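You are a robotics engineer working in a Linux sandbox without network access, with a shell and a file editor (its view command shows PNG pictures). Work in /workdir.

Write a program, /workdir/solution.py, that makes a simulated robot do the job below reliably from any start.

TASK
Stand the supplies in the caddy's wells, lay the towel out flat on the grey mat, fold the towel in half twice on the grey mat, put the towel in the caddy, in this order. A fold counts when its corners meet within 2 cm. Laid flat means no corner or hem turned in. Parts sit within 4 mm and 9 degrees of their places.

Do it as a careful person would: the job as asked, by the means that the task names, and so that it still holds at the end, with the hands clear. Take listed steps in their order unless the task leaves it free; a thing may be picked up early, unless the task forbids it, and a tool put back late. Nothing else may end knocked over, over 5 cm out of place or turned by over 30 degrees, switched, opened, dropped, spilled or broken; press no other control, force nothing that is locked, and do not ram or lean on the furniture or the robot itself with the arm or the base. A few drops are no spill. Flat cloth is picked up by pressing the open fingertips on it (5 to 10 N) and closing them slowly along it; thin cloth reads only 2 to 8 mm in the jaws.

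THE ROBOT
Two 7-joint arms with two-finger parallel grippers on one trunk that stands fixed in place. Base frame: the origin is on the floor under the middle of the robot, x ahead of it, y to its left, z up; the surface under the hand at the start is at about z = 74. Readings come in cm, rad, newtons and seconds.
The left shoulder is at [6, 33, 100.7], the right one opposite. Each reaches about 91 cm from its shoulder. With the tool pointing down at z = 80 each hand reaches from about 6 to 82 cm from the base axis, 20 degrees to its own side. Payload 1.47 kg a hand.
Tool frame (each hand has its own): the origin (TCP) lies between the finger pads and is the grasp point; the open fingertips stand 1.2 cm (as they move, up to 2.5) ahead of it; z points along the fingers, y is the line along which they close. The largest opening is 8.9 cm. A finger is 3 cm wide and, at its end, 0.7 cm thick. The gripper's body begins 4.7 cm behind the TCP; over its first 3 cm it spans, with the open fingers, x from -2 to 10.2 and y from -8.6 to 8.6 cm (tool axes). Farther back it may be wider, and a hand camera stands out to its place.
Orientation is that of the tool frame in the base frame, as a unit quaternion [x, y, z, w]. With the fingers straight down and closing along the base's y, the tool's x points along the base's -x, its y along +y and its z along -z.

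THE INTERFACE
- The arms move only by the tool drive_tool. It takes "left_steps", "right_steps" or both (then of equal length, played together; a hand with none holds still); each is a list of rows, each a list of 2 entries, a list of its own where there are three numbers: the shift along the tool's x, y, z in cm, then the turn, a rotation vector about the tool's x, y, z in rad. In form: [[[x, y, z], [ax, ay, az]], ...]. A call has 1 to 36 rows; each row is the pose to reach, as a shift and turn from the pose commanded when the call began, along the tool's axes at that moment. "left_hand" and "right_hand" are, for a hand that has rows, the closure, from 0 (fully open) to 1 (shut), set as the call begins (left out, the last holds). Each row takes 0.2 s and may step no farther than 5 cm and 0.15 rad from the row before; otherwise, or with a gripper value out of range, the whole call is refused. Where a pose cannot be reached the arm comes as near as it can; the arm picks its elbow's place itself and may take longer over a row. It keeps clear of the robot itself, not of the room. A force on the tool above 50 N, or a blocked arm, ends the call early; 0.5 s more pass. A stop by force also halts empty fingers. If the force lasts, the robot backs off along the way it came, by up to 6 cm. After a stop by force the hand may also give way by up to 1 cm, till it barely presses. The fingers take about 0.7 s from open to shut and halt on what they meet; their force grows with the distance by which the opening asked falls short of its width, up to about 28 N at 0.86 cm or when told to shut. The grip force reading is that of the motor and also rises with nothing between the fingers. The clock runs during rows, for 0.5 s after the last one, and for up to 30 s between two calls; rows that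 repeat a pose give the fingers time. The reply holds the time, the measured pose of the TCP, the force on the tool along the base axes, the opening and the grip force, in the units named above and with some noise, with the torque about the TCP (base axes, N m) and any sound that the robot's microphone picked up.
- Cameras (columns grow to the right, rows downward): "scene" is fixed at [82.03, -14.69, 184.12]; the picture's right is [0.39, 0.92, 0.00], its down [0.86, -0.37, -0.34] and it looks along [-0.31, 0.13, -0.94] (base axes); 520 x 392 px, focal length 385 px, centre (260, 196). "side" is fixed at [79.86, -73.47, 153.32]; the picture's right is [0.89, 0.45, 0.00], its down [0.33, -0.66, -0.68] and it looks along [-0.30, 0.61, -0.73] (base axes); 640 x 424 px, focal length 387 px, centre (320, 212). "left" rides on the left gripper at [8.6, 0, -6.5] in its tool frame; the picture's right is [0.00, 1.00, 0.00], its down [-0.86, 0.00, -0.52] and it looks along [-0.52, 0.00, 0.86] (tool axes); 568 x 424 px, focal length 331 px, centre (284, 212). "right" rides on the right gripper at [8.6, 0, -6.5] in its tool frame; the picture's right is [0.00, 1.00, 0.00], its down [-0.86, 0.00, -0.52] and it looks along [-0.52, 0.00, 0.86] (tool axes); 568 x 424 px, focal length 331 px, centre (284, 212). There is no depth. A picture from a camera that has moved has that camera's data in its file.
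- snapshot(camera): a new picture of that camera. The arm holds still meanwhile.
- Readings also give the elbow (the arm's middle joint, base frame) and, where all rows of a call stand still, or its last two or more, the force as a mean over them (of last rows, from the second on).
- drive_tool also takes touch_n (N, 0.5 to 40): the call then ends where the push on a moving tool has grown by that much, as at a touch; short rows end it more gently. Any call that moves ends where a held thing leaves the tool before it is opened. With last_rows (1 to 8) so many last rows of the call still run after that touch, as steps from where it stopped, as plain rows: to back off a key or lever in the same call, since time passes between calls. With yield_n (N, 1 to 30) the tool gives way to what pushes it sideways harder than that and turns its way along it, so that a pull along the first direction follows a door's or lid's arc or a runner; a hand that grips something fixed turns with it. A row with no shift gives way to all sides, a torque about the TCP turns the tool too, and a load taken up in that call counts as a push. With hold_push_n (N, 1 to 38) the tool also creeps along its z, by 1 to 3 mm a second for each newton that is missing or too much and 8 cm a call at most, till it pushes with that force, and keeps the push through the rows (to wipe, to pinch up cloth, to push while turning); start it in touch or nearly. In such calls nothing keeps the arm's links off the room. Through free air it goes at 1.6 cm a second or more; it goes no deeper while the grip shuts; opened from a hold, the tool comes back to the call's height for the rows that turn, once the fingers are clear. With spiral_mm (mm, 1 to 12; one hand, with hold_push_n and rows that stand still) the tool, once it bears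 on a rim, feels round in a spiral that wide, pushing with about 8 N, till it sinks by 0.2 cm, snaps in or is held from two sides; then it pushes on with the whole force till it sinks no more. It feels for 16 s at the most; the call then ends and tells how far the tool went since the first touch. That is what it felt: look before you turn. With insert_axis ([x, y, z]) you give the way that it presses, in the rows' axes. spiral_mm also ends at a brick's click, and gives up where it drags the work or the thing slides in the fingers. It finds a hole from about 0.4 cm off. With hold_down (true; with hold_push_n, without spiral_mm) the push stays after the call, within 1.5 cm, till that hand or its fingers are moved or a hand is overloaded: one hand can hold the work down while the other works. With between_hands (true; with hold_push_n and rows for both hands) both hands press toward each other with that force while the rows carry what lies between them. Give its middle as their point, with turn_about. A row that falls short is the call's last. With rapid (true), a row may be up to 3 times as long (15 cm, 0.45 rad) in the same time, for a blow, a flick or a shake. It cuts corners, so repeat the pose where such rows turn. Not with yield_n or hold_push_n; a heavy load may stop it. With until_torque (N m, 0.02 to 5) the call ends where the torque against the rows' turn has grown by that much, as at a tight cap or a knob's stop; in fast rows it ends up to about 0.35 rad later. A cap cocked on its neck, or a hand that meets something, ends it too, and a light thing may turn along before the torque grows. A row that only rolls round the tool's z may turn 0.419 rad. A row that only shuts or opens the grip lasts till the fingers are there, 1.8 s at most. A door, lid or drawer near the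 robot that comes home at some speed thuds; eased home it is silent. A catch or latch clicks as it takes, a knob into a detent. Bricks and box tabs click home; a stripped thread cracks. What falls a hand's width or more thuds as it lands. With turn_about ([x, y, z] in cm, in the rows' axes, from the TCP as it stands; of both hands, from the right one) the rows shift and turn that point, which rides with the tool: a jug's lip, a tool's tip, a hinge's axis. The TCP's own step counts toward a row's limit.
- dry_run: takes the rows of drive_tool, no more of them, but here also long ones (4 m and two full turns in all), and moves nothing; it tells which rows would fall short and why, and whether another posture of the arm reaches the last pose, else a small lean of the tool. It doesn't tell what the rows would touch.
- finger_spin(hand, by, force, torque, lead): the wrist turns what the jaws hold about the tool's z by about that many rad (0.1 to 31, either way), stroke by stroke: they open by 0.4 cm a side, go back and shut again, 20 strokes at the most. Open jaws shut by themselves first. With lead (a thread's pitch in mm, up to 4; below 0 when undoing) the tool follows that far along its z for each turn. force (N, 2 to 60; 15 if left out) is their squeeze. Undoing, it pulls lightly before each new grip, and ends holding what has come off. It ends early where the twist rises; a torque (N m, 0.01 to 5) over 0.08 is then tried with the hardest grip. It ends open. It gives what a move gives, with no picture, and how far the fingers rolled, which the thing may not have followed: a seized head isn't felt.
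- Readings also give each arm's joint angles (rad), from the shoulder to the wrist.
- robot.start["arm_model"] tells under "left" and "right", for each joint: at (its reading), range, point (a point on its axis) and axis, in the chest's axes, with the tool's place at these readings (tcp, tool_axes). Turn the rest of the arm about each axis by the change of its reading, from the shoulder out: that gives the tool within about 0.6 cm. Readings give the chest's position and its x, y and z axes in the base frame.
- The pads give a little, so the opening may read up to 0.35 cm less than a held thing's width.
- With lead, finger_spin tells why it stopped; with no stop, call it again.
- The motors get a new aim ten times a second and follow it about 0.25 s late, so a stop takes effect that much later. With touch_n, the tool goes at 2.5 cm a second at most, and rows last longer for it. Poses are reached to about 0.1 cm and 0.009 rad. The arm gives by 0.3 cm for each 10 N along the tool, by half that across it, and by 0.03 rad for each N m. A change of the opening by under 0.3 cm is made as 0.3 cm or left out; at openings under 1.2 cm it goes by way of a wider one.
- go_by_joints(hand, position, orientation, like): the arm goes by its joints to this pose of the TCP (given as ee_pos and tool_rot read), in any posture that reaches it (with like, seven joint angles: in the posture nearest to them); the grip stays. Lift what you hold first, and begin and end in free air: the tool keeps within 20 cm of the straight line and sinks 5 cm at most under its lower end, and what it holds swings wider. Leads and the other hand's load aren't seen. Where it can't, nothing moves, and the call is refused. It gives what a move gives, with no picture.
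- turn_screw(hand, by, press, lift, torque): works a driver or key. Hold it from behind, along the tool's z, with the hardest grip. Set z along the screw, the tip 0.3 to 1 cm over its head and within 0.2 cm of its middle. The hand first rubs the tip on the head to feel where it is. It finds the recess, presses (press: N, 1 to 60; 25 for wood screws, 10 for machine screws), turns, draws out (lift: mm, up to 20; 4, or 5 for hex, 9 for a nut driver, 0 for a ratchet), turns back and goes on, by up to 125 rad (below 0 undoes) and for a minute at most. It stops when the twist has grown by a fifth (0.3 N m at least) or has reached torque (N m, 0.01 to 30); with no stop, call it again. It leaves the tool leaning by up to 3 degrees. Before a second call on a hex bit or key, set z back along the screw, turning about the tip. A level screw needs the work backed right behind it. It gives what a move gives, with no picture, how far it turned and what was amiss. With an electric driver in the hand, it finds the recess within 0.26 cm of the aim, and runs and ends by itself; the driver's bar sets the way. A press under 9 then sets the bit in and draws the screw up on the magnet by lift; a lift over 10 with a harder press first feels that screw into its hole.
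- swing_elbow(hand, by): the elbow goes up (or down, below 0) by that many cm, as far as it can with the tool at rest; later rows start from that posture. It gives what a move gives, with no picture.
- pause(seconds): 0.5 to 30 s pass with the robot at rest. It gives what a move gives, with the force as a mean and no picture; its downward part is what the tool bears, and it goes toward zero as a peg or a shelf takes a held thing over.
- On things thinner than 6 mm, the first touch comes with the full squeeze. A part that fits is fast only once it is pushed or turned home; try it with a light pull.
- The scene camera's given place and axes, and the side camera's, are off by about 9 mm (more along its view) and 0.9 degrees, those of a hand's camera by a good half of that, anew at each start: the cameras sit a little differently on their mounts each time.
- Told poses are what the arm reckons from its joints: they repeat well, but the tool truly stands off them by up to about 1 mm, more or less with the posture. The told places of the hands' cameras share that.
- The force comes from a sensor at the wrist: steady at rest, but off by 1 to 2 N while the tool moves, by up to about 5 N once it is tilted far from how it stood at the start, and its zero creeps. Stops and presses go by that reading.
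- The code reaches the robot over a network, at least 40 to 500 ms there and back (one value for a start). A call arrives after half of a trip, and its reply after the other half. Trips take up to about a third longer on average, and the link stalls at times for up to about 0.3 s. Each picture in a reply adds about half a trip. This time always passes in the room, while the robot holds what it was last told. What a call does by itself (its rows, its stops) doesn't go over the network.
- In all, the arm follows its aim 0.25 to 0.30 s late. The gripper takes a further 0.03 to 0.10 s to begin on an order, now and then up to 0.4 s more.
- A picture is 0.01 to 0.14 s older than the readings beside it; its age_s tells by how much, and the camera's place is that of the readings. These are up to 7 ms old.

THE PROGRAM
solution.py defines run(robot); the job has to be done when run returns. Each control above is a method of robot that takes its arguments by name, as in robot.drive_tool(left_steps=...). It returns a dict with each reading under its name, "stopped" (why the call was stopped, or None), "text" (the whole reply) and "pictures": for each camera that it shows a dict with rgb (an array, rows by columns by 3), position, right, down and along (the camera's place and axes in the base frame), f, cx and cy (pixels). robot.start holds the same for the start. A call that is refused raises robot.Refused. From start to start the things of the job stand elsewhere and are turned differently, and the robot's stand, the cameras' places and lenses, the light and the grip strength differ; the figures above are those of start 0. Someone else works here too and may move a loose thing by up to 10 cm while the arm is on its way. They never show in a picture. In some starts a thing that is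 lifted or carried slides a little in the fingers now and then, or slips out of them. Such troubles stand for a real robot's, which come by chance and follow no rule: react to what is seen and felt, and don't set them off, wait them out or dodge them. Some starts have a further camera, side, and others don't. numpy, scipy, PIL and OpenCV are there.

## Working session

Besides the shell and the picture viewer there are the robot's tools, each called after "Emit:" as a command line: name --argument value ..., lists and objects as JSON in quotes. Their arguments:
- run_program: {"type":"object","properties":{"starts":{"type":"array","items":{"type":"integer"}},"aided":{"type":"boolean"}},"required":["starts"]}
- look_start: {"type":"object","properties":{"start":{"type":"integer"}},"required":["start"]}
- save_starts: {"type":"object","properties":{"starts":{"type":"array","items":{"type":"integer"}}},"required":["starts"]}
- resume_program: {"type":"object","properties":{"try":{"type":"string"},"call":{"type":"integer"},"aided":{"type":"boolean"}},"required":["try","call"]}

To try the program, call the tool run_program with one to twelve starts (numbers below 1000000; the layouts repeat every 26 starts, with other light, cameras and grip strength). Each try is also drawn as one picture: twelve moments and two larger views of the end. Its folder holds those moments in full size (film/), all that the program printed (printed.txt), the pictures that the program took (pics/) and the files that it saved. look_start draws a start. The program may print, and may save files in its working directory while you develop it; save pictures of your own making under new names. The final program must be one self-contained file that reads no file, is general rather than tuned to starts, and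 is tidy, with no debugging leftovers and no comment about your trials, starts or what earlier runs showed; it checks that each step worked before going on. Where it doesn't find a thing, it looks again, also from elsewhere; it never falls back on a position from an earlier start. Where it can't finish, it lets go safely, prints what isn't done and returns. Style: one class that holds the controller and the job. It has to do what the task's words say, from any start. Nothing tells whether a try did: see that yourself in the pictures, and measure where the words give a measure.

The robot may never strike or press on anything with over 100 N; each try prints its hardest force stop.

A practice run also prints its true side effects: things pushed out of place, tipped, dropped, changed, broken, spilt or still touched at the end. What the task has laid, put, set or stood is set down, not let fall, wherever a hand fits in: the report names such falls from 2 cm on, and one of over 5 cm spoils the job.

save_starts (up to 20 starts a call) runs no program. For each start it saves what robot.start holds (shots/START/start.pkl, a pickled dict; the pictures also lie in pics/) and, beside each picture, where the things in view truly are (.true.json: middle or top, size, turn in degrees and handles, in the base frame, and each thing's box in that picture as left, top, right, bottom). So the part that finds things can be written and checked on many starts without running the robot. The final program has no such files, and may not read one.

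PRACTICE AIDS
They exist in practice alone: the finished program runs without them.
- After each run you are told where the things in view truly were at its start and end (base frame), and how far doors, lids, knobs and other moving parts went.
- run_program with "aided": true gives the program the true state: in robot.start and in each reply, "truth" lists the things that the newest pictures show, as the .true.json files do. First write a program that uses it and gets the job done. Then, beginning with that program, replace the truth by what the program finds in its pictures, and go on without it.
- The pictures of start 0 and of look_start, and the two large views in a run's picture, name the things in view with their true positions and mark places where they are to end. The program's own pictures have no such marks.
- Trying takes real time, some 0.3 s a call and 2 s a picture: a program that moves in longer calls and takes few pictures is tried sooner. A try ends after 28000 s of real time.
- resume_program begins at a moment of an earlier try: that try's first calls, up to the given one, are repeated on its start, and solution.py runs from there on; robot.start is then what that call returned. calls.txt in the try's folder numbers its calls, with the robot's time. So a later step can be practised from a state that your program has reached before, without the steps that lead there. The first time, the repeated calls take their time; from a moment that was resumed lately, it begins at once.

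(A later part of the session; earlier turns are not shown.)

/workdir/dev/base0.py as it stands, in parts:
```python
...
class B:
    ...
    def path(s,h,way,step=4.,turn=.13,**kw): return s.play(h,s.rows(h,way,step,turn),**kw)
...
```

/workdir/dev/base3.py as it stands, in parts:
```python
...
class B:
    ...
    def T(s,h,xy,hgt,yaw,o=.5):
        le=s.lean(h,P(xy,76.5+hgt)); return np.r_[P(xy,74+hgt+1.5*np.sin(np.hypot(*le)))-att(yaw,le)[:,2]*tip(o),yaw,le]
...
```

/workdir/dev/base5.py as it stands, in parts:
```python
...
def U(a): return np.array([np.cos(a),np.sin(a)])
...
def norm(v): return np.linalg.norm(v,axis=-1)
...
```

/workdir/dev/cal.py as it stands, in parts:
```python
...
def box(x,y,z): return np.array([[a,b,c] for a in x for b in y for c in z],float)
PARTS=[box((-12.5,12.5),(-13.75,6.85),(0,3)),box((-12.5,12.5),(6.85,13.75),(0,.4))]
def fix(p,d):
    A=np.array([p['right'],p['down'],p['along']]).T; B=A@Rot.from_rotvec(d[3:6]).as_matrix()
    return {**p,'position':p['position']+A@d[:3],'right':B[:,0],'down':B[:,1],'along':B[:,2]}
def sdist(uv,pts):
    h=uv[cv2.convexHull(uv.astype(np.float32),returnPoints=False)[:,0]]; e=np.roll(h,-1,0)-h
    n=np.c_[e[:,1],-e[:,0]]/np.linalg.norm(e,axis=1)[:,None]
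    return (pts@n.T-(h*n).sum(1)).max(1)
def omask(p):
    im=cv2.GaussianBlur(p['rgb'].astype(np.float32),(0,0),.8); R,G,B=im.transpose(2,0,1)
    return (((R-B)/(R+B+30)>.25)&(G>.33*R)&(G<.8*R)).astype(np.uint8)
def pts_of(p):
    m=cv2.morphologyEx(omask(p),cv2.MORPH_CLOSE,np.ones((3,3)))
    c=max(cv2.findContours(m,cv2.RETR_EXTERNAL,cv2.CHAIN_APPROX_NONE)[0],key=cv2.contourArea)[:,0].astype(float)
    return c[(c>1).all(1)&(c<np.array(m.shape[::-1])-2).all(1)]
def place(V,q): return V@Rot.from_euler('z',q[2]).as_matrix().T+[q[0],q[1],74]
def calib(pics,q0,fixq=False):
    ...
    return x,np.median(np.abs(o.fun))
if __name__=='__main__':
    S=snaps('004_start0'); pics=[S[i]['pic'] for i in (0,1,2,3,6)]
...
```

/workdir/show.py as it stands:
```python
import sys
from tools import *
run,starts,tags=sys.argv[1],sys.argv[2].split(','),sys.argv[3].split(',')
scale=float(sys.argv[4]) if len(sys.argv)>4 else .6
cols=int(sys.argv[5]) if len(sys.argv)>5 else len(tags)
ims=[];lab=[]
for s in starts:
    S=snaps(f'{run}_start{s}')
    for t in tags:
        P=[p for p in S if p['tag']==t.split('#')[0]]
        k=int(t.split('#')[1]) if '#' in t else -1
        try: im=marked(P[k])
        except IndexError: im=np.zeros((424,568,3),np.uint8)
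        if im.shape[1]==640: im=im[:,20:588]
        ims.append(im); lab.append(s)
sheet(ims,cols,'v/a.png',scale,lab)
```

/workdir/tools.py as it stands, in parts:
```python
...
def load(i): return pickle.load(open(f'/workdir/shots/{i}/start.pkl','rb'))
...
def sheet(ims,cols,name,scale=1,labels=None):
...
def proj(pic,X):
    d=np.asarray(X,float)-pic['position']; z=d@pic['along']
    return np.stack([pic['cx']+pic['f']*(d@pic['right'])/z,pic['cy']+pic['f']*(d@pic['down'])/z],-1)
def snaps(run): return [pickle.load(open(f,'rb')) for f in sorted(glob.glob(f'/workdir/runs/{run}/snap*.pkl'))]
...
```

View /workdir/v/a.png

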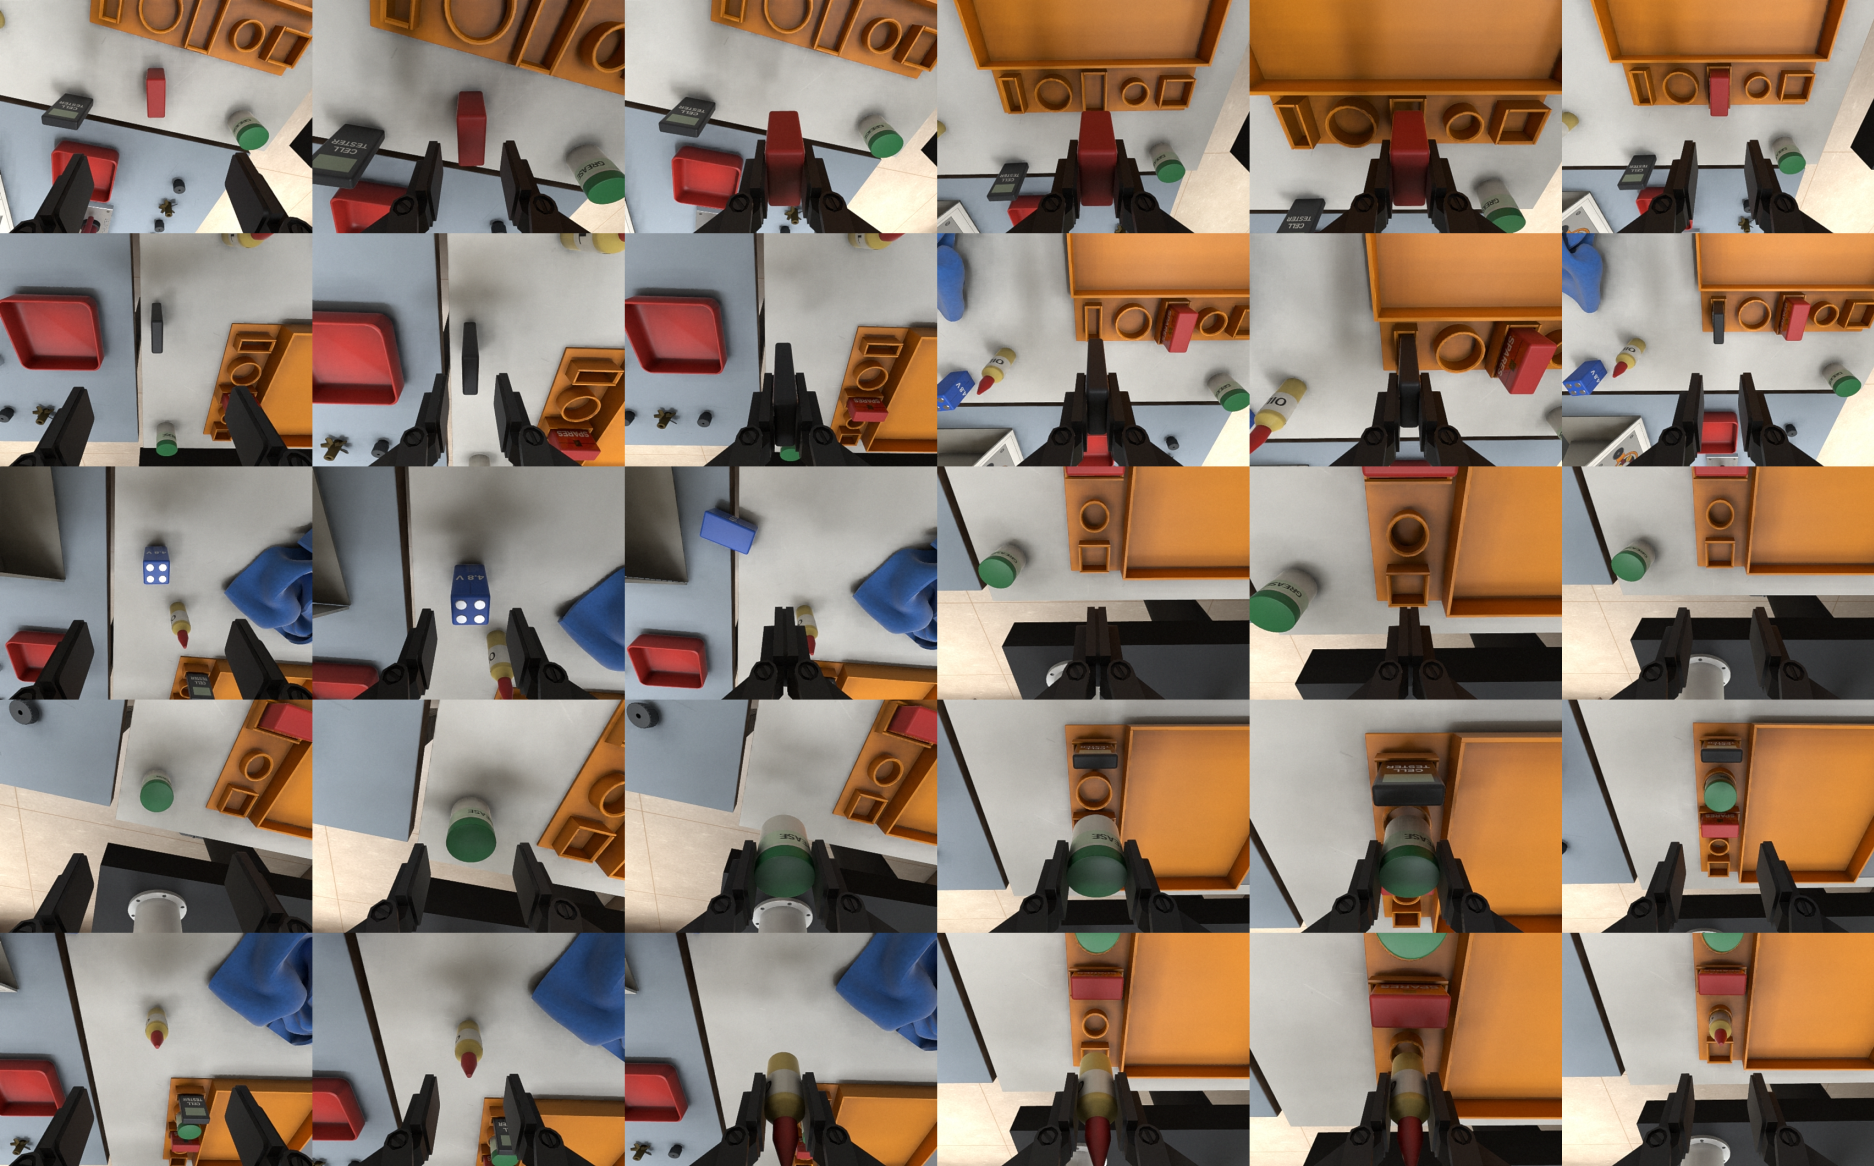

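```bash
cd /workdir; python3 - <<'E'
from tools import *
names=['spares case','cell tester','receiver battery','grease pot','shaft oiler']
rng=np.random.default_rng(0)
A={n:[] for n in names}
for st in (0,2,6,13,14,17,19,22,23,25):
    for p in snaps(f'013_start{st}'):
        pic=p['pic']
        for n in names:
            t=p['truth'][n]; c=np.array(t['centre']); d=c-pic['position']; z=d@pic['along']
            if c[2]>78.3 or z<8 or z>24: continue
            if abs(c[2]-74-t['size'][2]/2)>.2: continue
            uv=proj(pic,c); r=331*5.2/z
            if r<uv[0]<568-r and r*.8<uv[1]<290 and abs(d[2])/np.linalg.norm(d)<.85:
                M=np.array([[r/90,0,uv[0]-r],[0,r/90,uv[1]-r]])
                A[n].append(cv2.warpAffine(pic['rgb'],M,(180,180),flags=cv2.WARP_INVERSE_MAP|cv2.INTER_CUBIC)[::-1,::-1])
ims=[]
for n in names:
    print(n,len(A[n])); k=rng.permutation(len(A[n]))[:10]; L=[A[n][i] for i in k]; ims+=L+[np.zeros((180,180,3))]*(10-len(L))
sheet(ims,10,'v/a.png')
print(load(0)['arm_model']['left'])
E
```

```text
spares case 10
cell tester 13
receiver battery 16
grease pot 13
shaft oiler 26
{'at': [1.39731, -0.86307, -0.76568, 2.19144, -0.55624, 1.63834, -2.34468], 'range': [[-3.05433, 3.05433], [-2.02458, 2.05949], [-3.05433, 3.05433], [-0.05236, 3.15905], [-3.05433, 3.05433], [-1.65806, 3.10669], [-3.05433, 3.05433]], 'point': [[6.0, 33.0, 0.0], [6.0, 33.0, 0.0], [2.16, 54.93, 19.05], [6.17, 53.13, 21.93], [32.67, 31.87, 30.8], [32.67, 31.87, 30.8], [37.98, 26.43, 21.1]], 'axis': [[0.0, 0.0, -1.0], [0.985, 0.1725, 0.0], [0.1311, -0.7484, -0.6502], [0.6324, 0.5682, -0.5266], [-0.6973, 0.7136, -0.0674], [0.7152, 0.6989, 0.0002], [-0.0001, -0.0002, 1.0]], 'slides': [False, False, False, False, False, False, False], 'tcp': [37.98, 26.44, 6.12], 'tool_axes':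 [[-1.0, 0.0, -0.0001], [0.0, 1.0, 0.0002], [0.0001, 0.0002, -1.0]]}
```

View /workdir/v/a.png

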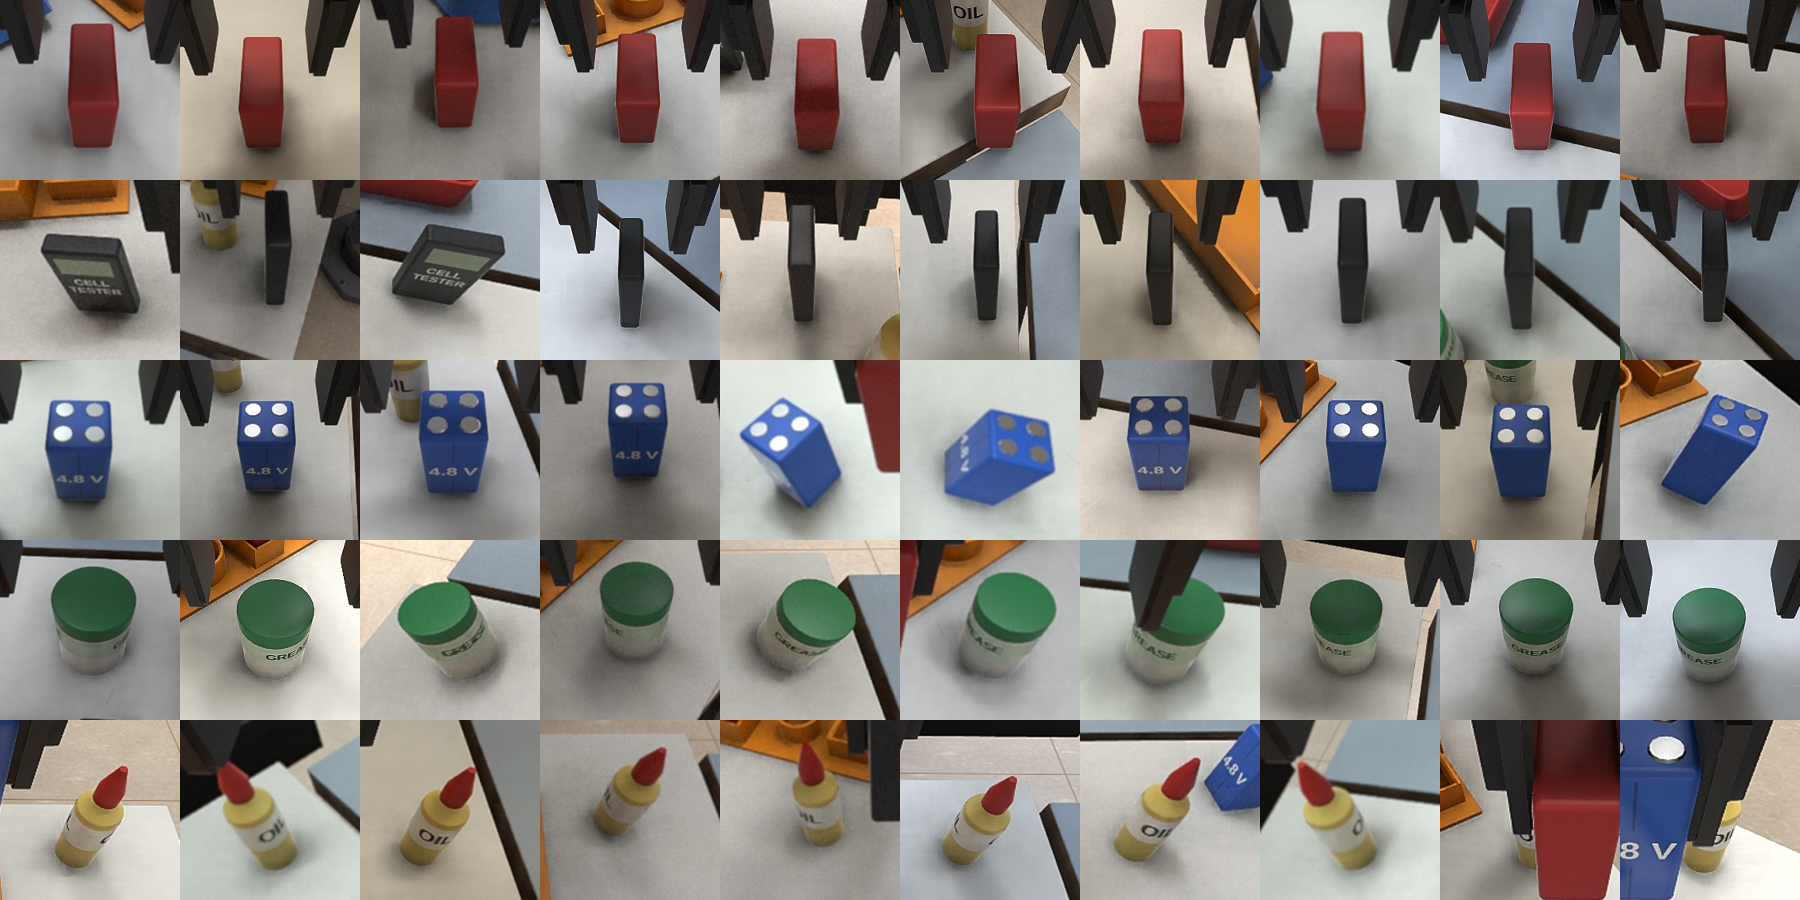

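```bash
cd /workdir; cat > dev/cal2.py <<'E'
import sys; sys.path.insert(0,'/workdir/dev')
from cal import *
import time
out={}
for st in (0,2,6,13,14,17,19,22,23,25):
    S=snaps(f'013_start{st}'); C=[p for p in S if p['tag']=='cal']; t=S[0]['truth']['caddy']['top']; q=np.array([t[0],t[1]+3.4,0])
    L=[p['pic'] for p in C[-3:]]; R=[p['pic'] for p in C[:-3]]
    for nm,P in (('L',L),('R',R)):
        if not P: continue
        t0=time.time(); x,e=calib(P,q+[.8,-.8,.02]); out[st,nm]=x
        print(st,nm,len(P),x[:3].round(2),np.degrees(x[3:6]).round(2),x[6].round(2),'cad',(x[7:]-q).round(3),e.round(2),round(time.time()-t0,1))
pickle.dump(out,open('/tmp/cal013.pkl','wb'))
E
python3 dev/cal2.py; python3 show.py 013 0,17,25 "cal#0,cal#1,cal#2,cal#-3,cal#-2,cal#-1,over#0,over#1" .42 8
```

```text
0 L 3 [-0.47  0.25  1.  ] [-0.51  0.2  -0.37] -1.4 cad [-0.061 -0.003  0.008] 0.31 0.2
0 R 3 [-0.35  0.18  0.44] [-0.46 -0.61  1.23] -0.54 cad [ 0.08   0.166 -0.018] 0.29 0.2
2 L 3 [-0.12 -0.   -0.79] [-0.13 -0.01  0.72] -0.84 cad [ 0.037 -0.03  -0.005] 0.32 0.2
2 R 3 [0.06 0.11 0.27] [-0.21 -0.54  0.34] -0.58 cad [-0.135  0.1   -0.006] 0.31 0.2
6 L 3 [ 0.83 -0.93 -0.51] [ 0.02 -1.18  1.72] -1.13 cad [ 0.041  0.018 -0.022] 0.36 0.2
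6 R 3 [1.91 1.44 0.07] [ 1.75 -6.42 11.  ] 1.68 cad [ 0.234  0.555 -0.233] 1.1 0.3
13 L 3 [ 0.2   0.26 -0.92] [-1.06  0.06  1.44] 0.33 cad [ 0.193 -0.264 -0.032] 0.32 0.2
13 R 3 [-1.44  0.72 -3.36] [-0.83  0.47  5.58] 13.92 cad [-0.472 -0.395 -0.101] 0.75 0.4
14 L 3 [0.02 0.02 1.38] [ 0.22  0.28 -0.49] -1.38 cad [-0.011  0.061  0.012] 0.36 0.2
14 R 3 [ 0.14  0.31 -0.09] [-0.03 -1.05  2.11] -0.37 cad [ 0.189 -0.121 -0.042] 0.38 0.2
17 L 3 [1.06 0.14 0.04] [-0.43 -1.93  3.03] -0.5 cad [ 0.069 -0.044 -0.069] 0.34 0.2
17 R 2 [0.23 0.05 0.72] [ 0.54 -0.11 -0.61] -0.2 cad [-0.123 -0.121 -0.001] 0.32 0.2
19 L 3 [-0.53  0.26 -0.23] [-0.11  0.3  -0.66] -0.53 cad [0.072 0.034 0.008] 0.32 0.2
19 R 3 [ 0.59  0.54 -0.03] [-0.03 -0.15  1.16] -0.28 cad [ 0.017 -0.183 -0.024] 0.33 0.2
22 L 3 [ 0.06 -0.06 -0.47] [-0.49  0.82 -1.13] -1.07 cad [-0.072 -0.11   0.027] 0.33 0.2
22 R 3 [ 0.33  0.36 -0.83] [ 0.13 -0.9   1.73] -0.61 cad [ 0.036  0.103 -0.031] 0.37 0.2
23 L 3 [-0.13  0.48 -0.74] [-0.03  0.41 -1.88] -1.12 cad [ 0.065 -0.003  0.031] 0.34 0.2
23 R 3 [-0.11 -0.43  0.12] [ 0.05 -0.85  1.86] -1.03 cad [-0.128 -0.014 -0.032] 0.38 0.2
25 L 3 [-0.77 -0.15  0.06] [-0.42  0.52 -0.76] -0.61 cad [-0.078  0.039  0.02 ] 0.31 0.1
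25 R 3 [ 0.58  0.2  -0.38] [-0.56 -0.4   0.54] -0.33 cad [ 0.108  0.05  -0.009] 0.34 0.2
```

View /workdir/v/a.png

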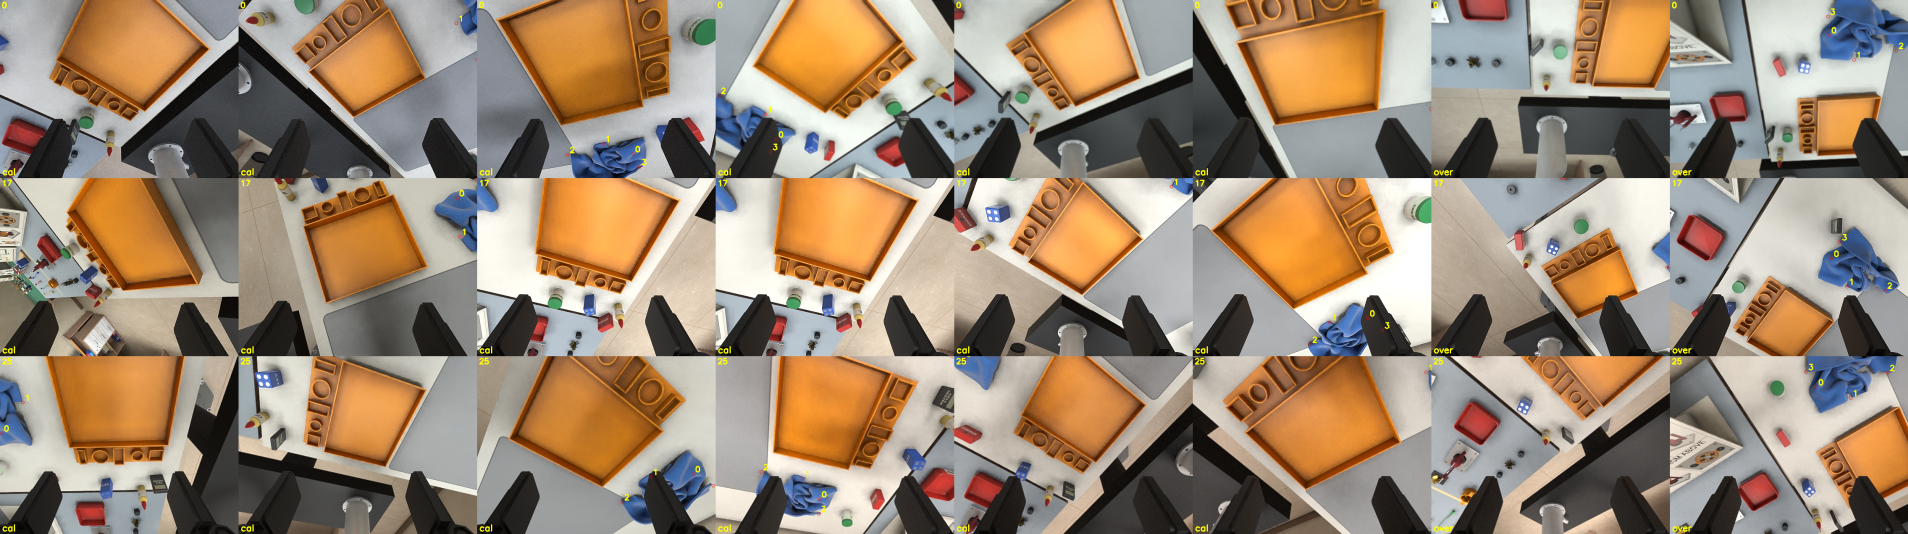

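```bash
cd /workdir; cat > dev/cal3.py <<'E'
import sys; sys.path.insert(0,'/workdir/dev')
from cal import *
from scipy.ndimage import map_coordinates
import time
def edge(p,mode):
    c=pts_of(p)[::2]; m=cv2.GaussianBlur(omask(p).astype(np.float32),(0,0),3)
    g=np.stack([map_coordinates(d,c.T[::-1],order=1) for d in np.gradient(m)[::-1]],1); g/=np.linalg.norm(g,axis=1)[:,None]+1e-9
    t=np.arange(-4,4.1,.5); im=p['rgb'].astype(np.float32)
    if mode=='lin': im=(im/255)**2.2
    uv=c[:,None]+g[:,None]*t[:,None]
    v=np.stack([map_coordinates(im[...,k],[uv[...,1],uv[...,0]],order=1) for k in range(3)],-1)
    if mode=='chroma': v=v[...,:1]-v[...,2:]
    w=(np.diff(v,axis=1)**2).sum(-1); tt=(t[1:]+t[:-1])/2
    w=w**2
    return c+g*((w*tt).sum(1)/(w.sum(1)+1e-12))[:,None]
def calib(pics,q0,mode,free):
    PT=[edge(p,mode) if mode else pts_of(p)[::2] for p in pics]
    def res(x,s):
        r=np.concatenate([np.min([sdist(proj(fix(p,x),place(V,x[7:])),c) for V in PARTS],0)-x[6] for p,c in zip(pics,PT)])
        return np.r_[np.sign(r)*s*np.sqrt(np.log1p((r/s)**2)),x[:3]/.5*3,x[3:6]/.008*3,x[6]*(0.01 if free else 1000)]
    x=np.r_[np.zeros(7),q0]
    for s in (6,2,.7): o=least_squares(res,x,args=(s,),x_scale=[1,1,1,.03,.03,.03,1,1,1,.05]); x=o.x
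    return x,np.median(np.abs(o.fun))
if __name__=='__main__':
  for mode,free in ((None,1),('rgb',1),('lin',1),('chroma',1),('rgb',0)):
    print(mode,free); out={}
    for st in (0,2,6,14,17,19,22,23,25):
        S=snaps(f'013_start{st}'); t=S[0]['truth']['caddy']['top']; q=np.array([t[0],t[1]+3.4,0])
        P=[p['pic'] for p in S if p['tag']=='cal'][-3:]+[p['pic'] for p in S if p['tag']=='over']
        x,e=calib(P,q+[.8,-.8,.02],mode,free); out[st]=x
        print(st,x[:3].round(2),np.degrees(x[3:6]).round(2),x[6].round(2),'cad',(x[7:]-q).round(3),e.round(2))
    pickle.dump(out,open(f'/tmp/cal013_{mode}{free}.pkl','wb'))
E
python3 dev/cal3.py
```

```text
None 1
0 [-0.43  0.17  0.98] [-0.65  0.05 -0.02] -1.39 cad [-0.055 -0.007  0.001] 0.32
2 [-0.17 -0.05 -0.76] [-0.19  0.15  0.35] -1.01 cad [ 0.032 -0.035  0.003] 0.35
6 [ 0.64 -0.92 -0.51] [ 0.06 -0.67  0.65] -1.13 cad [ 0.036  0.004 -0.   ] 0.36
14 [ 0.14 -0.    1.39] [ 0.2  -0.03  0.  ] -1.45 cad [-0.006  0.061  0.001] 0.34
17 [0.47 0.17 0.08] [-0.27 -0.17 -0.46] -0.82 cad [ 0.053 -0.096 -0.001] 0.31
19 [-0.43  0.23 -0.18] [-0.12  0.06 -0.32] -0.78 cad [0.078 0.034 0.002] 0.31
22 [ 0.32  0.   -0.41] [-0.37  0.13  0.08] -1.31 cad [-0.057 -0.106  0.001] 0.34
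23 [ 0.05  0.41 -0.65] [-0.06 -0.21 -0.42] -1.57 cad [ 0.072 -0.01   0.003] 0.33
25 [-0.53 -0.08  0.07] [-0.29 -0.08  0.18] -0.71 cad [-0.066  0.033  0.001] 0.3
rgb 1
0 [-0.32  0.38  0.77] [-0.41 -0.08 -0.05] -1.06 cad [ 0.044  0.091 -0.002] 0.29
2 [-0.03  0.2  -0.99] [ 0.14 -0.07  0.46] -1.02 cad [ 0.131  0.071 -0.003] 0.29
6 [ 0.51 -0.66 -0.75] [ 0.36 -0.48  0.74] -1.0 cad [ 0.119  0.095 -0.002] 0.28
14 [0.31 0.18 1.18] [ 0.38 -0.24  0.01] -1.14 cad [ 0.102  0.155 -0.003] 0.38
17 [ 0.24  0.32 -0.03] [-0.11  0.14 -0.38] -0.86 cad [ 0.15 -0.04  0.  ] 0.45
19 [-0.3   0.42 -0.37] [ 0.08 -0.13 -0.31] -1.15 cad [ 0.182  0.152 -0.002] 0.35
22 [ 0.54  0.19 -0.67] [-0.19 -0.15  0.05] -1.04 cad [ 0.044  0.014 -0.002] 0.37
23 [ 0.28  0.58 -0.87] [ 0.11 -0.55 -0.4 ] -1.19 cad [ 0.179  0.108 -0.001] 0.35
25 [-0.49  0.03 -0.05] [-0.12 -0.13  0.24] -1.28 cad [ 0.022  0.15  -0.002] 0.36
lin 1
0 [-0.3   0.35  0.77] [-0.41 -0.13 -0.03] -0.79 cad [ 0.037  0.084 -0.002] 0.33
2 [-0.01  0.17 -0.98] [ 0.13 -0.12  0.46] -0.96 cad [ 0.118  0.064 -0.003] 0.34
6 [ 0.53 -0.68 -0.74] [ 0.37 -0.51  0.76] -0.78 cad [ 0.111  0.101 -0.003] 0.36
14 [0.27 0.15 1.21] [ 0.36 -0.2  -0.04] -1.1 cad [ 0.082  0.154 -0.001] 0.43
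17 [ 0.26  0.3  -0.02] [-0.11  0.12 -0.42] -0.83 cad [ 0.145 -0.036  0.001] 0.46
19 [-0.26  0.39 -0.36] [ 0.06 -0.19 -0.33] -1.17 cad [ 0.17   0.155 -0.001] 0.4
22 [ 0.58  0.19 -0.65] [-0.18 -0.21  0.  ] -1.02 cad [ 0.029  0.014 -0.001] 0.41
23 [ 0.32  0.62 -0.82] [ 0.2  -0.61 -0.37] -1.2 cad [ 0.171  0.107 -0.002] 0.39
25 [-0.51  0.03 -0.  ] [-0.09 -0.1   0.21] -1.29 cad [ 0.021  0.146 -0.001] 0.38
chroma 1
0 [-0.42  0.19  0.93] [-0.62  0.04 -0.05] -0.41 cad [-0.083 -0.009  0.001] 0.19
2 [-0.19 -0.02 -0.82] [-0.13  0.15  0.38] -0.32 cad [ 0.007 -0.041  0.001] 0.22
6 [ 0.62 -0.9  -0.56] [ 0.12 -0.65  0.66] -0.5 cad [ 0.013  0.009 -0.001] 0.22
14 [0.17 0.01 1.3 ] [ 0.18 -0.09  0.02] -0.37 cad [-0.018  0.057  0.001] 0.21
17 [0.44 0.21 0.07] [-0.22 -0.14 -0.53] -0.28 cad [ 0.048 -0.096  0.   ] 0.21
19 [-0.43  0.27 -0.21] [-0.07  0.04 -0.32] -0.46 cad [0.07  0.032 0.001] 0.2
22 [ 0.34  0.03 -0.48] [-0.35  0.1   0.06] -0.36 cad [-0.072 -0.102  0.001] 0.21
23 [ 0.07  0.46 -0.73] [-0.04 -0.24 -0.44] -0.36 cad [ 0.053 -0.017  0.003] 0.18
25 [-0.49 -0.04  0.05] [-0.24 -0.13  0.16] -0.27 cad [-0.074  0.034  0.001] 0.21
rgb 0
0 [-0.32  0.42  0.54] [-0.45 -0.13 -0.  ] -0.0 cad [ 0.035  0.055 -0.001] 0.43
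2 [ 0.01  0.26 -1.25] [ 0.13 -0.14  0.48] -0.0 cad [ 0.118  0.051 -0.003] 0.39
6 [ 0.51 -0.58 -0.96] [ 0.38 -0.49  0.8 ] -0.0 cad [ 0.106  0.076 -0.001] 0.43
14 [0.37 0.23 0.94] [ 0.33 -0.4   0.13] -0.0 cad [ 0.085  0.118 -0.004] 0.55
17 [ 0.22  0.37 -0.19] [-0.09  0.14 -0.33] -0.0 cad [ 0.134 -0.065  0.001] 0.59
19 [-0.26  0.48 -0.64] [ 0.05 -0.25 -0.18] -0.0 cad [ 0.172  0.117 -0.003] 0.49
22 [ 0.62  0.27 -0.92] [-0.17 -0.31  0.17] -0.0 cad [ 0.037 -0.008 -0.004] 0.53
23 [ 0.32  0.62 -1.14] [ 0.04 -0.65 -0.33] -0.0 cad [ 0.176  0.095 -0.002] 0.51
25 [-0.5   0.18 -0.22] [-0.08 -0.21  0.25] -0.0 cad [-0.049  0.119 -0.002] 0.49
```

```bash
cd /workdir; cat > dev/faces.py <<'E'
import sys; sys.path.insert(0,'/workdir/dev')
from cal import *
X=pickle.load(open('/tmp/cal013_None1.pkl','rb'))
names=['spares case','cell tester','receiver battery','grease pot','shaft oiler']
best={}
for st in X:
    S=snaps(f'013_start{st}'); S=[p for p in S if p['tag']=='cal'][-3:]+[p for p in S if p['tag'] in('over','hover','near','above','rim','placed','held')]
    for p in S:
        if p['tag']!='cal' and np.linalg.norm(p['pic']['position']-p['read']['left_ee_pos'])>12: continue
        pic=fix(p['pic'],X[st])
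        for n in names:
            t=p['truth'][n]; c=np.array(t['centre']); d=pic['position']-c; D=np.linalg.norm(d)
            if abs(c[2]-74-t['size'][2]/2)>.2 or t['tilt']: continue
            uv=proj(pic,c)
            if not(50<uv[0]<520 and 40<uv[1]<270) or d@pic['along']>0: continue
            for k in range(4):
                a=np.radians(t['yaw']+90*k); nrm=np.array([np.cos(a),np.sin(a),0]); sc=(d@nrm/D)**2/D
                if d@nrm<=0: continue
                half=t['size'][k%2]/2
                if n in names[3:]: nrm=np.r_[d[:2],0]/np.linalg.norm(d[:2]); half=0
                e=np.cross([0,0,1],nrm); U,V=np.meshgrid(np.arange(-3,3,.04),np.arange(9,-.6,-.04))
                P=np.r_[c[:2],74]+nrm*half+U[...,None]*e+V[...,None]*[0,0,1]
                m=proj(pic,P).astype(np.float32); im=cv2.remap(pic['rgb'],m[...,0],m[...,1],cv2.INTER_CUBIC)
                im[::25,:6]=(255,255,0)
                best.setdefault((n,k),[]).append((sc,im))
ims=[]
for n in names:
    for k in range(4):
        L=[im for _,im in sorted(best.get((n,k),[]),key=lambda x:-x[0])[:3]]; ims+=L+[np.zeros((240,150,3))]*(3-len(L))
sheet(ims,12,'v/a.png')
E
python3 dev/faces.py
```

```text
(no output)
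```

View /workdir/v/a.png

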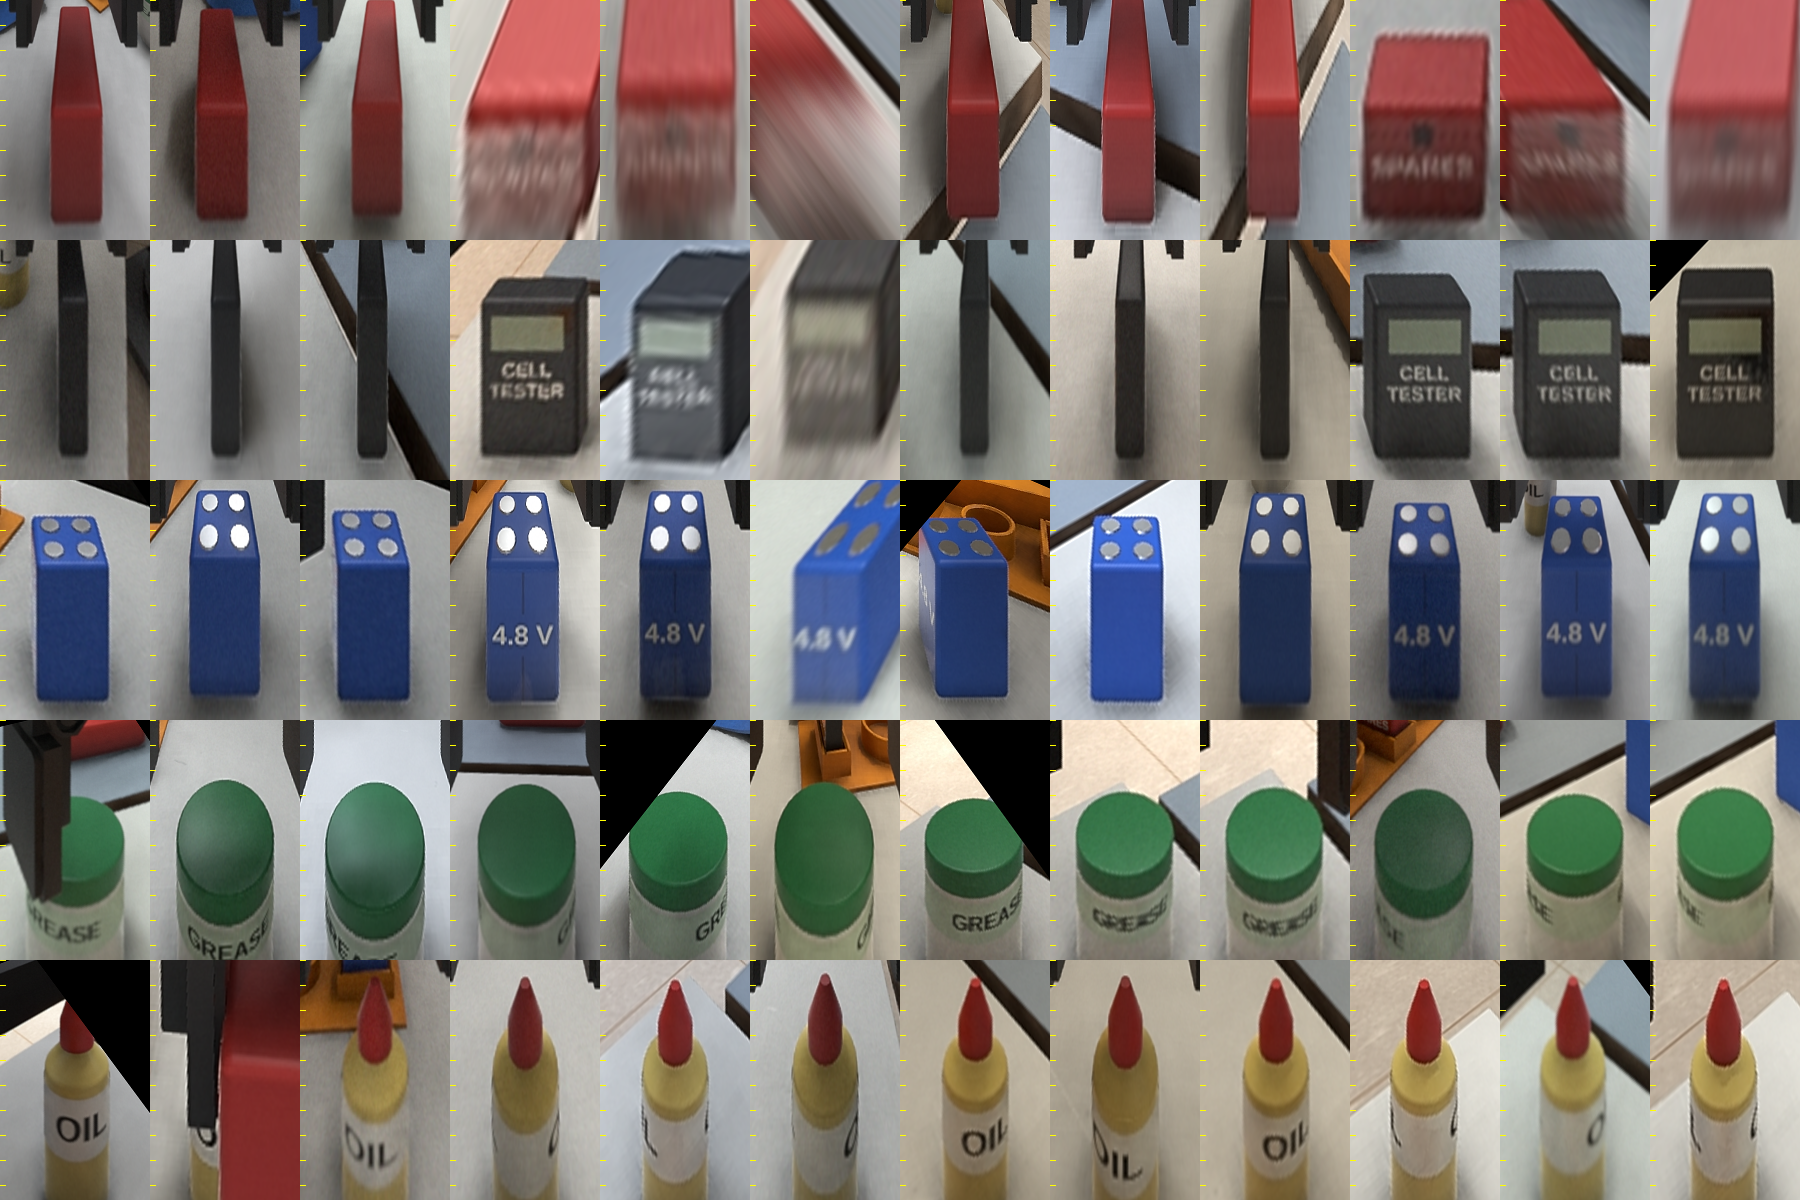

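```bash
cd /workdir; cat > dev/stats.py <<'E'
import sys; sys.path.insert(0,'/workdir/dev')
from cal import *
X=pickle.load(open('/tmp/cal013_None1.pkl','rb'))
def cyl(r,z): return np.array([[r*np.cos(a),r*np.sin(a),h] for a in np.arange(16)*np.pi/8 for h in z])
MOD={'spares case':box((-2.5,2.5),(-1.1,1.1),(0,4.6)),'cell tester':box((-2,2),(-.65,.65),(0,6.4)),'receiver battery':box((-1.5,1.5),(-1.5,1.5),(0,5.6)),'grease pot':cyl(1.95,(3.7,4.7)),'shaft oiler':cyl(1.3,(0,4.8))}
def hsv(rgb):
    im=cv2.GaussianBlur(rgb.astype(np.float32)/255,(0,0),.8); px=im[::4,::4].reshape(-1,3); mx=px.max(1); 
    g=px[(np.ptp(px,axis=1)<.25*mx)&(mx<.97)]; g=g[g.sum(1)>=np.median(g.sum(1))]; w=np.median(g,0)
    return cv2.cvtColor(im/w,cv2.COLOR_RGB2HSV),w
D={}; WB={}
for st in X:
    S=snaps(f'013_start{st}'); S=[p for p in S if p['tag']=='cal'][-3:]+[p for p in S if p['tag'] in('over','hover','near','above','placed','end')]
    for p in S:
        if np.linalg.norm(p['pic']['position']-p['read']['left_ee_pos'])>12: continue
        pic=fix(p['pic'],X[st]); H,w=hsv(pic['rgb']); WB.setdefault(st,[]).append(w/w[1])
        T=p['truth']; q=T['caddy']['top']
        items=[(n,MOD[n]@Rot.from_euler('z',T[n]['yaw'],degrees=True).as_matrix().T+[*T[n]['centre'][:2],T[n]['foot_top_z'][0]]) for n in MOD if not T[n]['tilt']]
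        items+=[('caddy',box((-12,12),(-10,10),(.4,3))+[*q[:2],74]),('towel',cyl(4,(2,))+[*T['towel']['centre'][:2],74]),('mat',box((-20,20),(-18,18),(0,))+T['grey mat']['top']),('bench',box((-20,-12),(68,80),(0,))+T['grey mat']['top'])]
        for n,V in items:
            if ((V-pic['position'])@pic['along']).min()<3: continue
            m=np.zeros(H.shape[:2],np.uint8); cv2.fillConvexPoly(m,cv2.convexHull(proj(pic,V).astype(np.int32)),1); m=cv2.erode(m,np.ones((5,5))); m[280:]=0
            v=H[m>0]
            if len(v)>100: D.setdefault(n,[]).append(v[np.random.randint(len(v),size=200)])
for st,w in WB.items(): print(st,np.percentile(w,[0,50,100],axis=0)[:,[0,2]].T.ravel())
ims=[]
for n,v in D.items():
    v=np.concatenate(v); h=(v[:,0]+30)%360-30
    print(n,len(v),'H',np.percentile(h,[2,10,50,90,98]).round(),'S',np.percentile(v[:,1],[2,10,25,50,90,98]).round(2),'V',np.percentile(v[:,2],[2,10,50,75,90,98]).round(2))
    a=np.histogram2d(v[:,1],h,bins=(100,180),range=((0,1),(-30,330)))[0]; b=np.histogram2d(v[:,1],v[:,2],bins=(100,70),range=((0,1),(0,1.4)))[0]
    im=cv2.resize(np.log1p(np.c_[a,np.full((100,1),50),b]).clip(0,5)*50,None,fx=2.4,fy=2.4,interpolation=0); im[::24,::3]=90; im[::3,0:432:36]=90; im[::3,434::24]=90; ims.append(im)
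sheet(ims,3,'v/a.png',1,list(D))
E
python3 dev/stats.py
```

```text
0 [0.968 0.974 1.03  0.962 0.966 1.031]
2 [0.996 1.014 1.03  0.955 0.977 0.994]
6 [1.021 1.037 1.074 0.933 0.967 0.985]
14 [0.968 0.996 1.017 0.989 1.004 1.048]
17 [1.011 1.029 1.067 0.941 0.959 1.016]
19 [0.985 1.053 1.056 0.894 0.898 0.976]
22 [0.975 1.001 1.057 0.959 0.99  1.045]
23 [0.969 0.979 1.02  0.996 1.028 1.086]
25 [1.037 1.051 1.076 0.922 0.939 0.953]
cell tester 22600 H [ -3.  18.  88. 231. 286.] S [0.01 0.02 0.04 0.07 0.61 0.89] V [0.17 0.21 0.32 0.43 0.59 0.78]
grease pot 25200 H [ 23. 130. 141. 146. 149.] S [0.22 0.3  0.34 0.39 0.55 0.6 ] V [0.3  0.41 0.68 0.76 0.83 0.93]
shaft oiler 25800 H [ 2. 20. 42. 48. 64.] S [0.05 0.11 0.23 0.46 0.64 0.8 ] V [0.35 0.49 0.68 0.77 0.86 0.98]
caddy 35800 H [21. 25. 29. 32. 36.] S [0.52 0.58 0.62 0.69 0.94 0.99] V [0.39 0.55 1.08 1.19 1.28 1.39]
mat 7800 H [181. 199. 217. 222. 226.] S [0.01 0.04 0.07 0.08 0.15 0.67] V [0.66 0.77 0.85 0.93 0.99 1.01]
bench 22400 H [189. 203. 212. 214. 216.] S [0.09 0.14 0.15 0.16 0.2  0.22] V [0.35 0.78 0.9  0.94 0.99 1.02]
spares case 32000 H [-3. -1.  2. 25. 71.] S [0.11 0.47 0.55 0.61 0.9  0.97] V [0.28 0.44 0.73 0.9  1.   1.1 ]
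receiver battery 25800 H [  3.  30. 224. 235. 278.] S [0.04 0.15 0.35 0.51 0.68 0.88] V [0.22 0.4  0.65 0.9  1.11 1.39]
towel 6200 H [216. 218. 219. 222. 224.] S [0.34 0.45 0.53 0.6  0.68 0.8 ] V [0.23 0.34 0.69 0.84 0.94 1.03]
```

View /workdir/v/a.png

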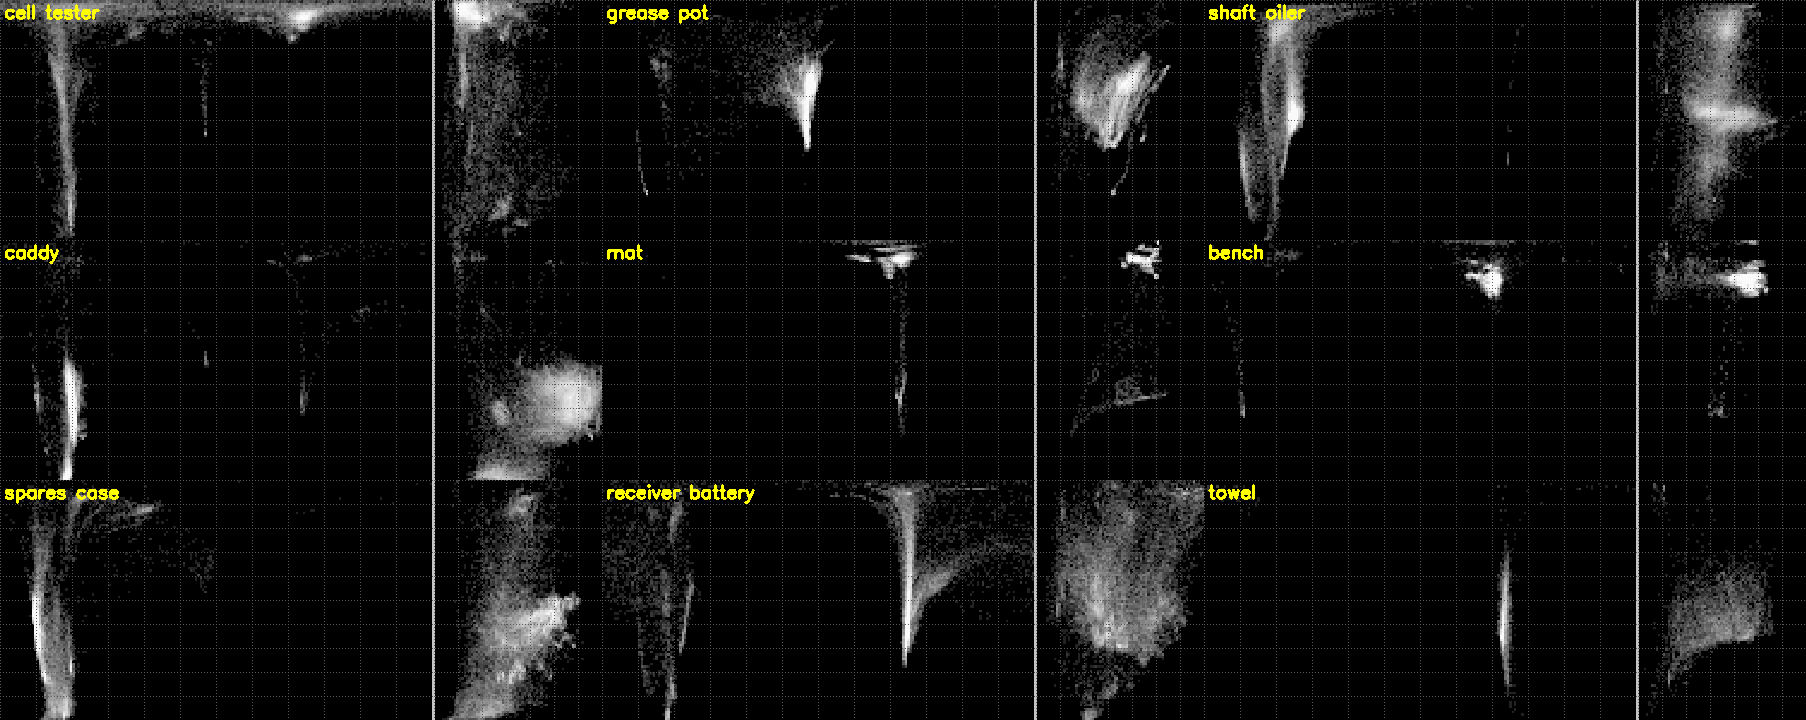

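```bash
cd /workdir; cat > dev/ftip.py <<'E'
import sys; sys.path.insert(0,'/workdir/dev')
from cal import *
X=pickle.load(open('/tmp/cal013_chroma1.pkl','rb'))
ims=[]
for st in X:
    S=snaps(f'013_start{st}'); p=[p for p in S if p['tag']=='over'][1]; pic=fix(p['pic'],X[st])
    R=Rot.from_quat(p['read']['left_tool_rot']).as_matrix(); t=np.array(p['read']['left_ee_pos']); o=p['read']['left_opening']
    print(st,o,pic['f'],pic['cx'],pic['cy'],R.T@(p['pic']['position']-t),R.T@p['pic']['along'],pic['rgb'].shape)
    for sg in (-1,1):
        # plane x=+1.5 of the tool
        Y,Z=np.meshgrid(np.arange(3,7,.02),np.arange(2.5,-2.5,-.02))
        for x in (1.5,-1.5):
            P=t+np.stack([np.full_like(Y,x),sg*Y,Z],-1)@R.T; m=proj(pic,P).astype(np.float32); im=cv2.remap(pic['rgb'],m[...,0],m[...,1],cv2.INTER_CUBIC)
            im=(255*(im/255)**.6).astype(np.uint8); im[25::50,::4]=(255,0,0); im[::4,::50]=(255,0,0); ims.append(im)
sheet(ims[:32],8,'v/a.png')
E
python3 dev/ftip.py
```

```text
0 8.89 330.6 284.0 212.0 [ 8.562  0.03  -6.497] [-0.516 -0.     0.857] (424, 568, 3)
2 8.89 330.6 284.0 212.0 [ 8.531  0.071 -6.517] [-0.517 -0.     0.856] (424, 568, 3)
6 8.88 330.6 284.0 212.0 [ 8.699  0.118 -6.467] [-0.517  0.     0.856] (424, 568, 3)
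14 8.88 330.6 284.0 212.0 [ 8.633 -0.05  -6.501] [-0.516 -0.     0.856] (424, 568, 3)
17 8.89 330.6 284.0 212.0 [ 8.624  0.066 -6.553] [-0.517 -0.001  0.856] (424, 568, 3)
19 8.88 330.6 284.0 212.0 [ 8.734 -0.059 -6.478] [-0.517  0.001  0.856] (424, 568, 3)
22 8.88 330.6 284.0 212.0 [ 8.556  0.066 -6.408] [-0.519  0.001  0.855] (424, 568, 3)
23 8.88 330.6 284.0 212.0 [ 8.647  0.014 -6.293] [-0.52  -0.001  0.854] (424, 568, 3)
25 8.88 330.6 284.0 212.0 [ 8.565  0.025 -6.551] [-0.516 -0.     0.857] (424, 568, 3)
```

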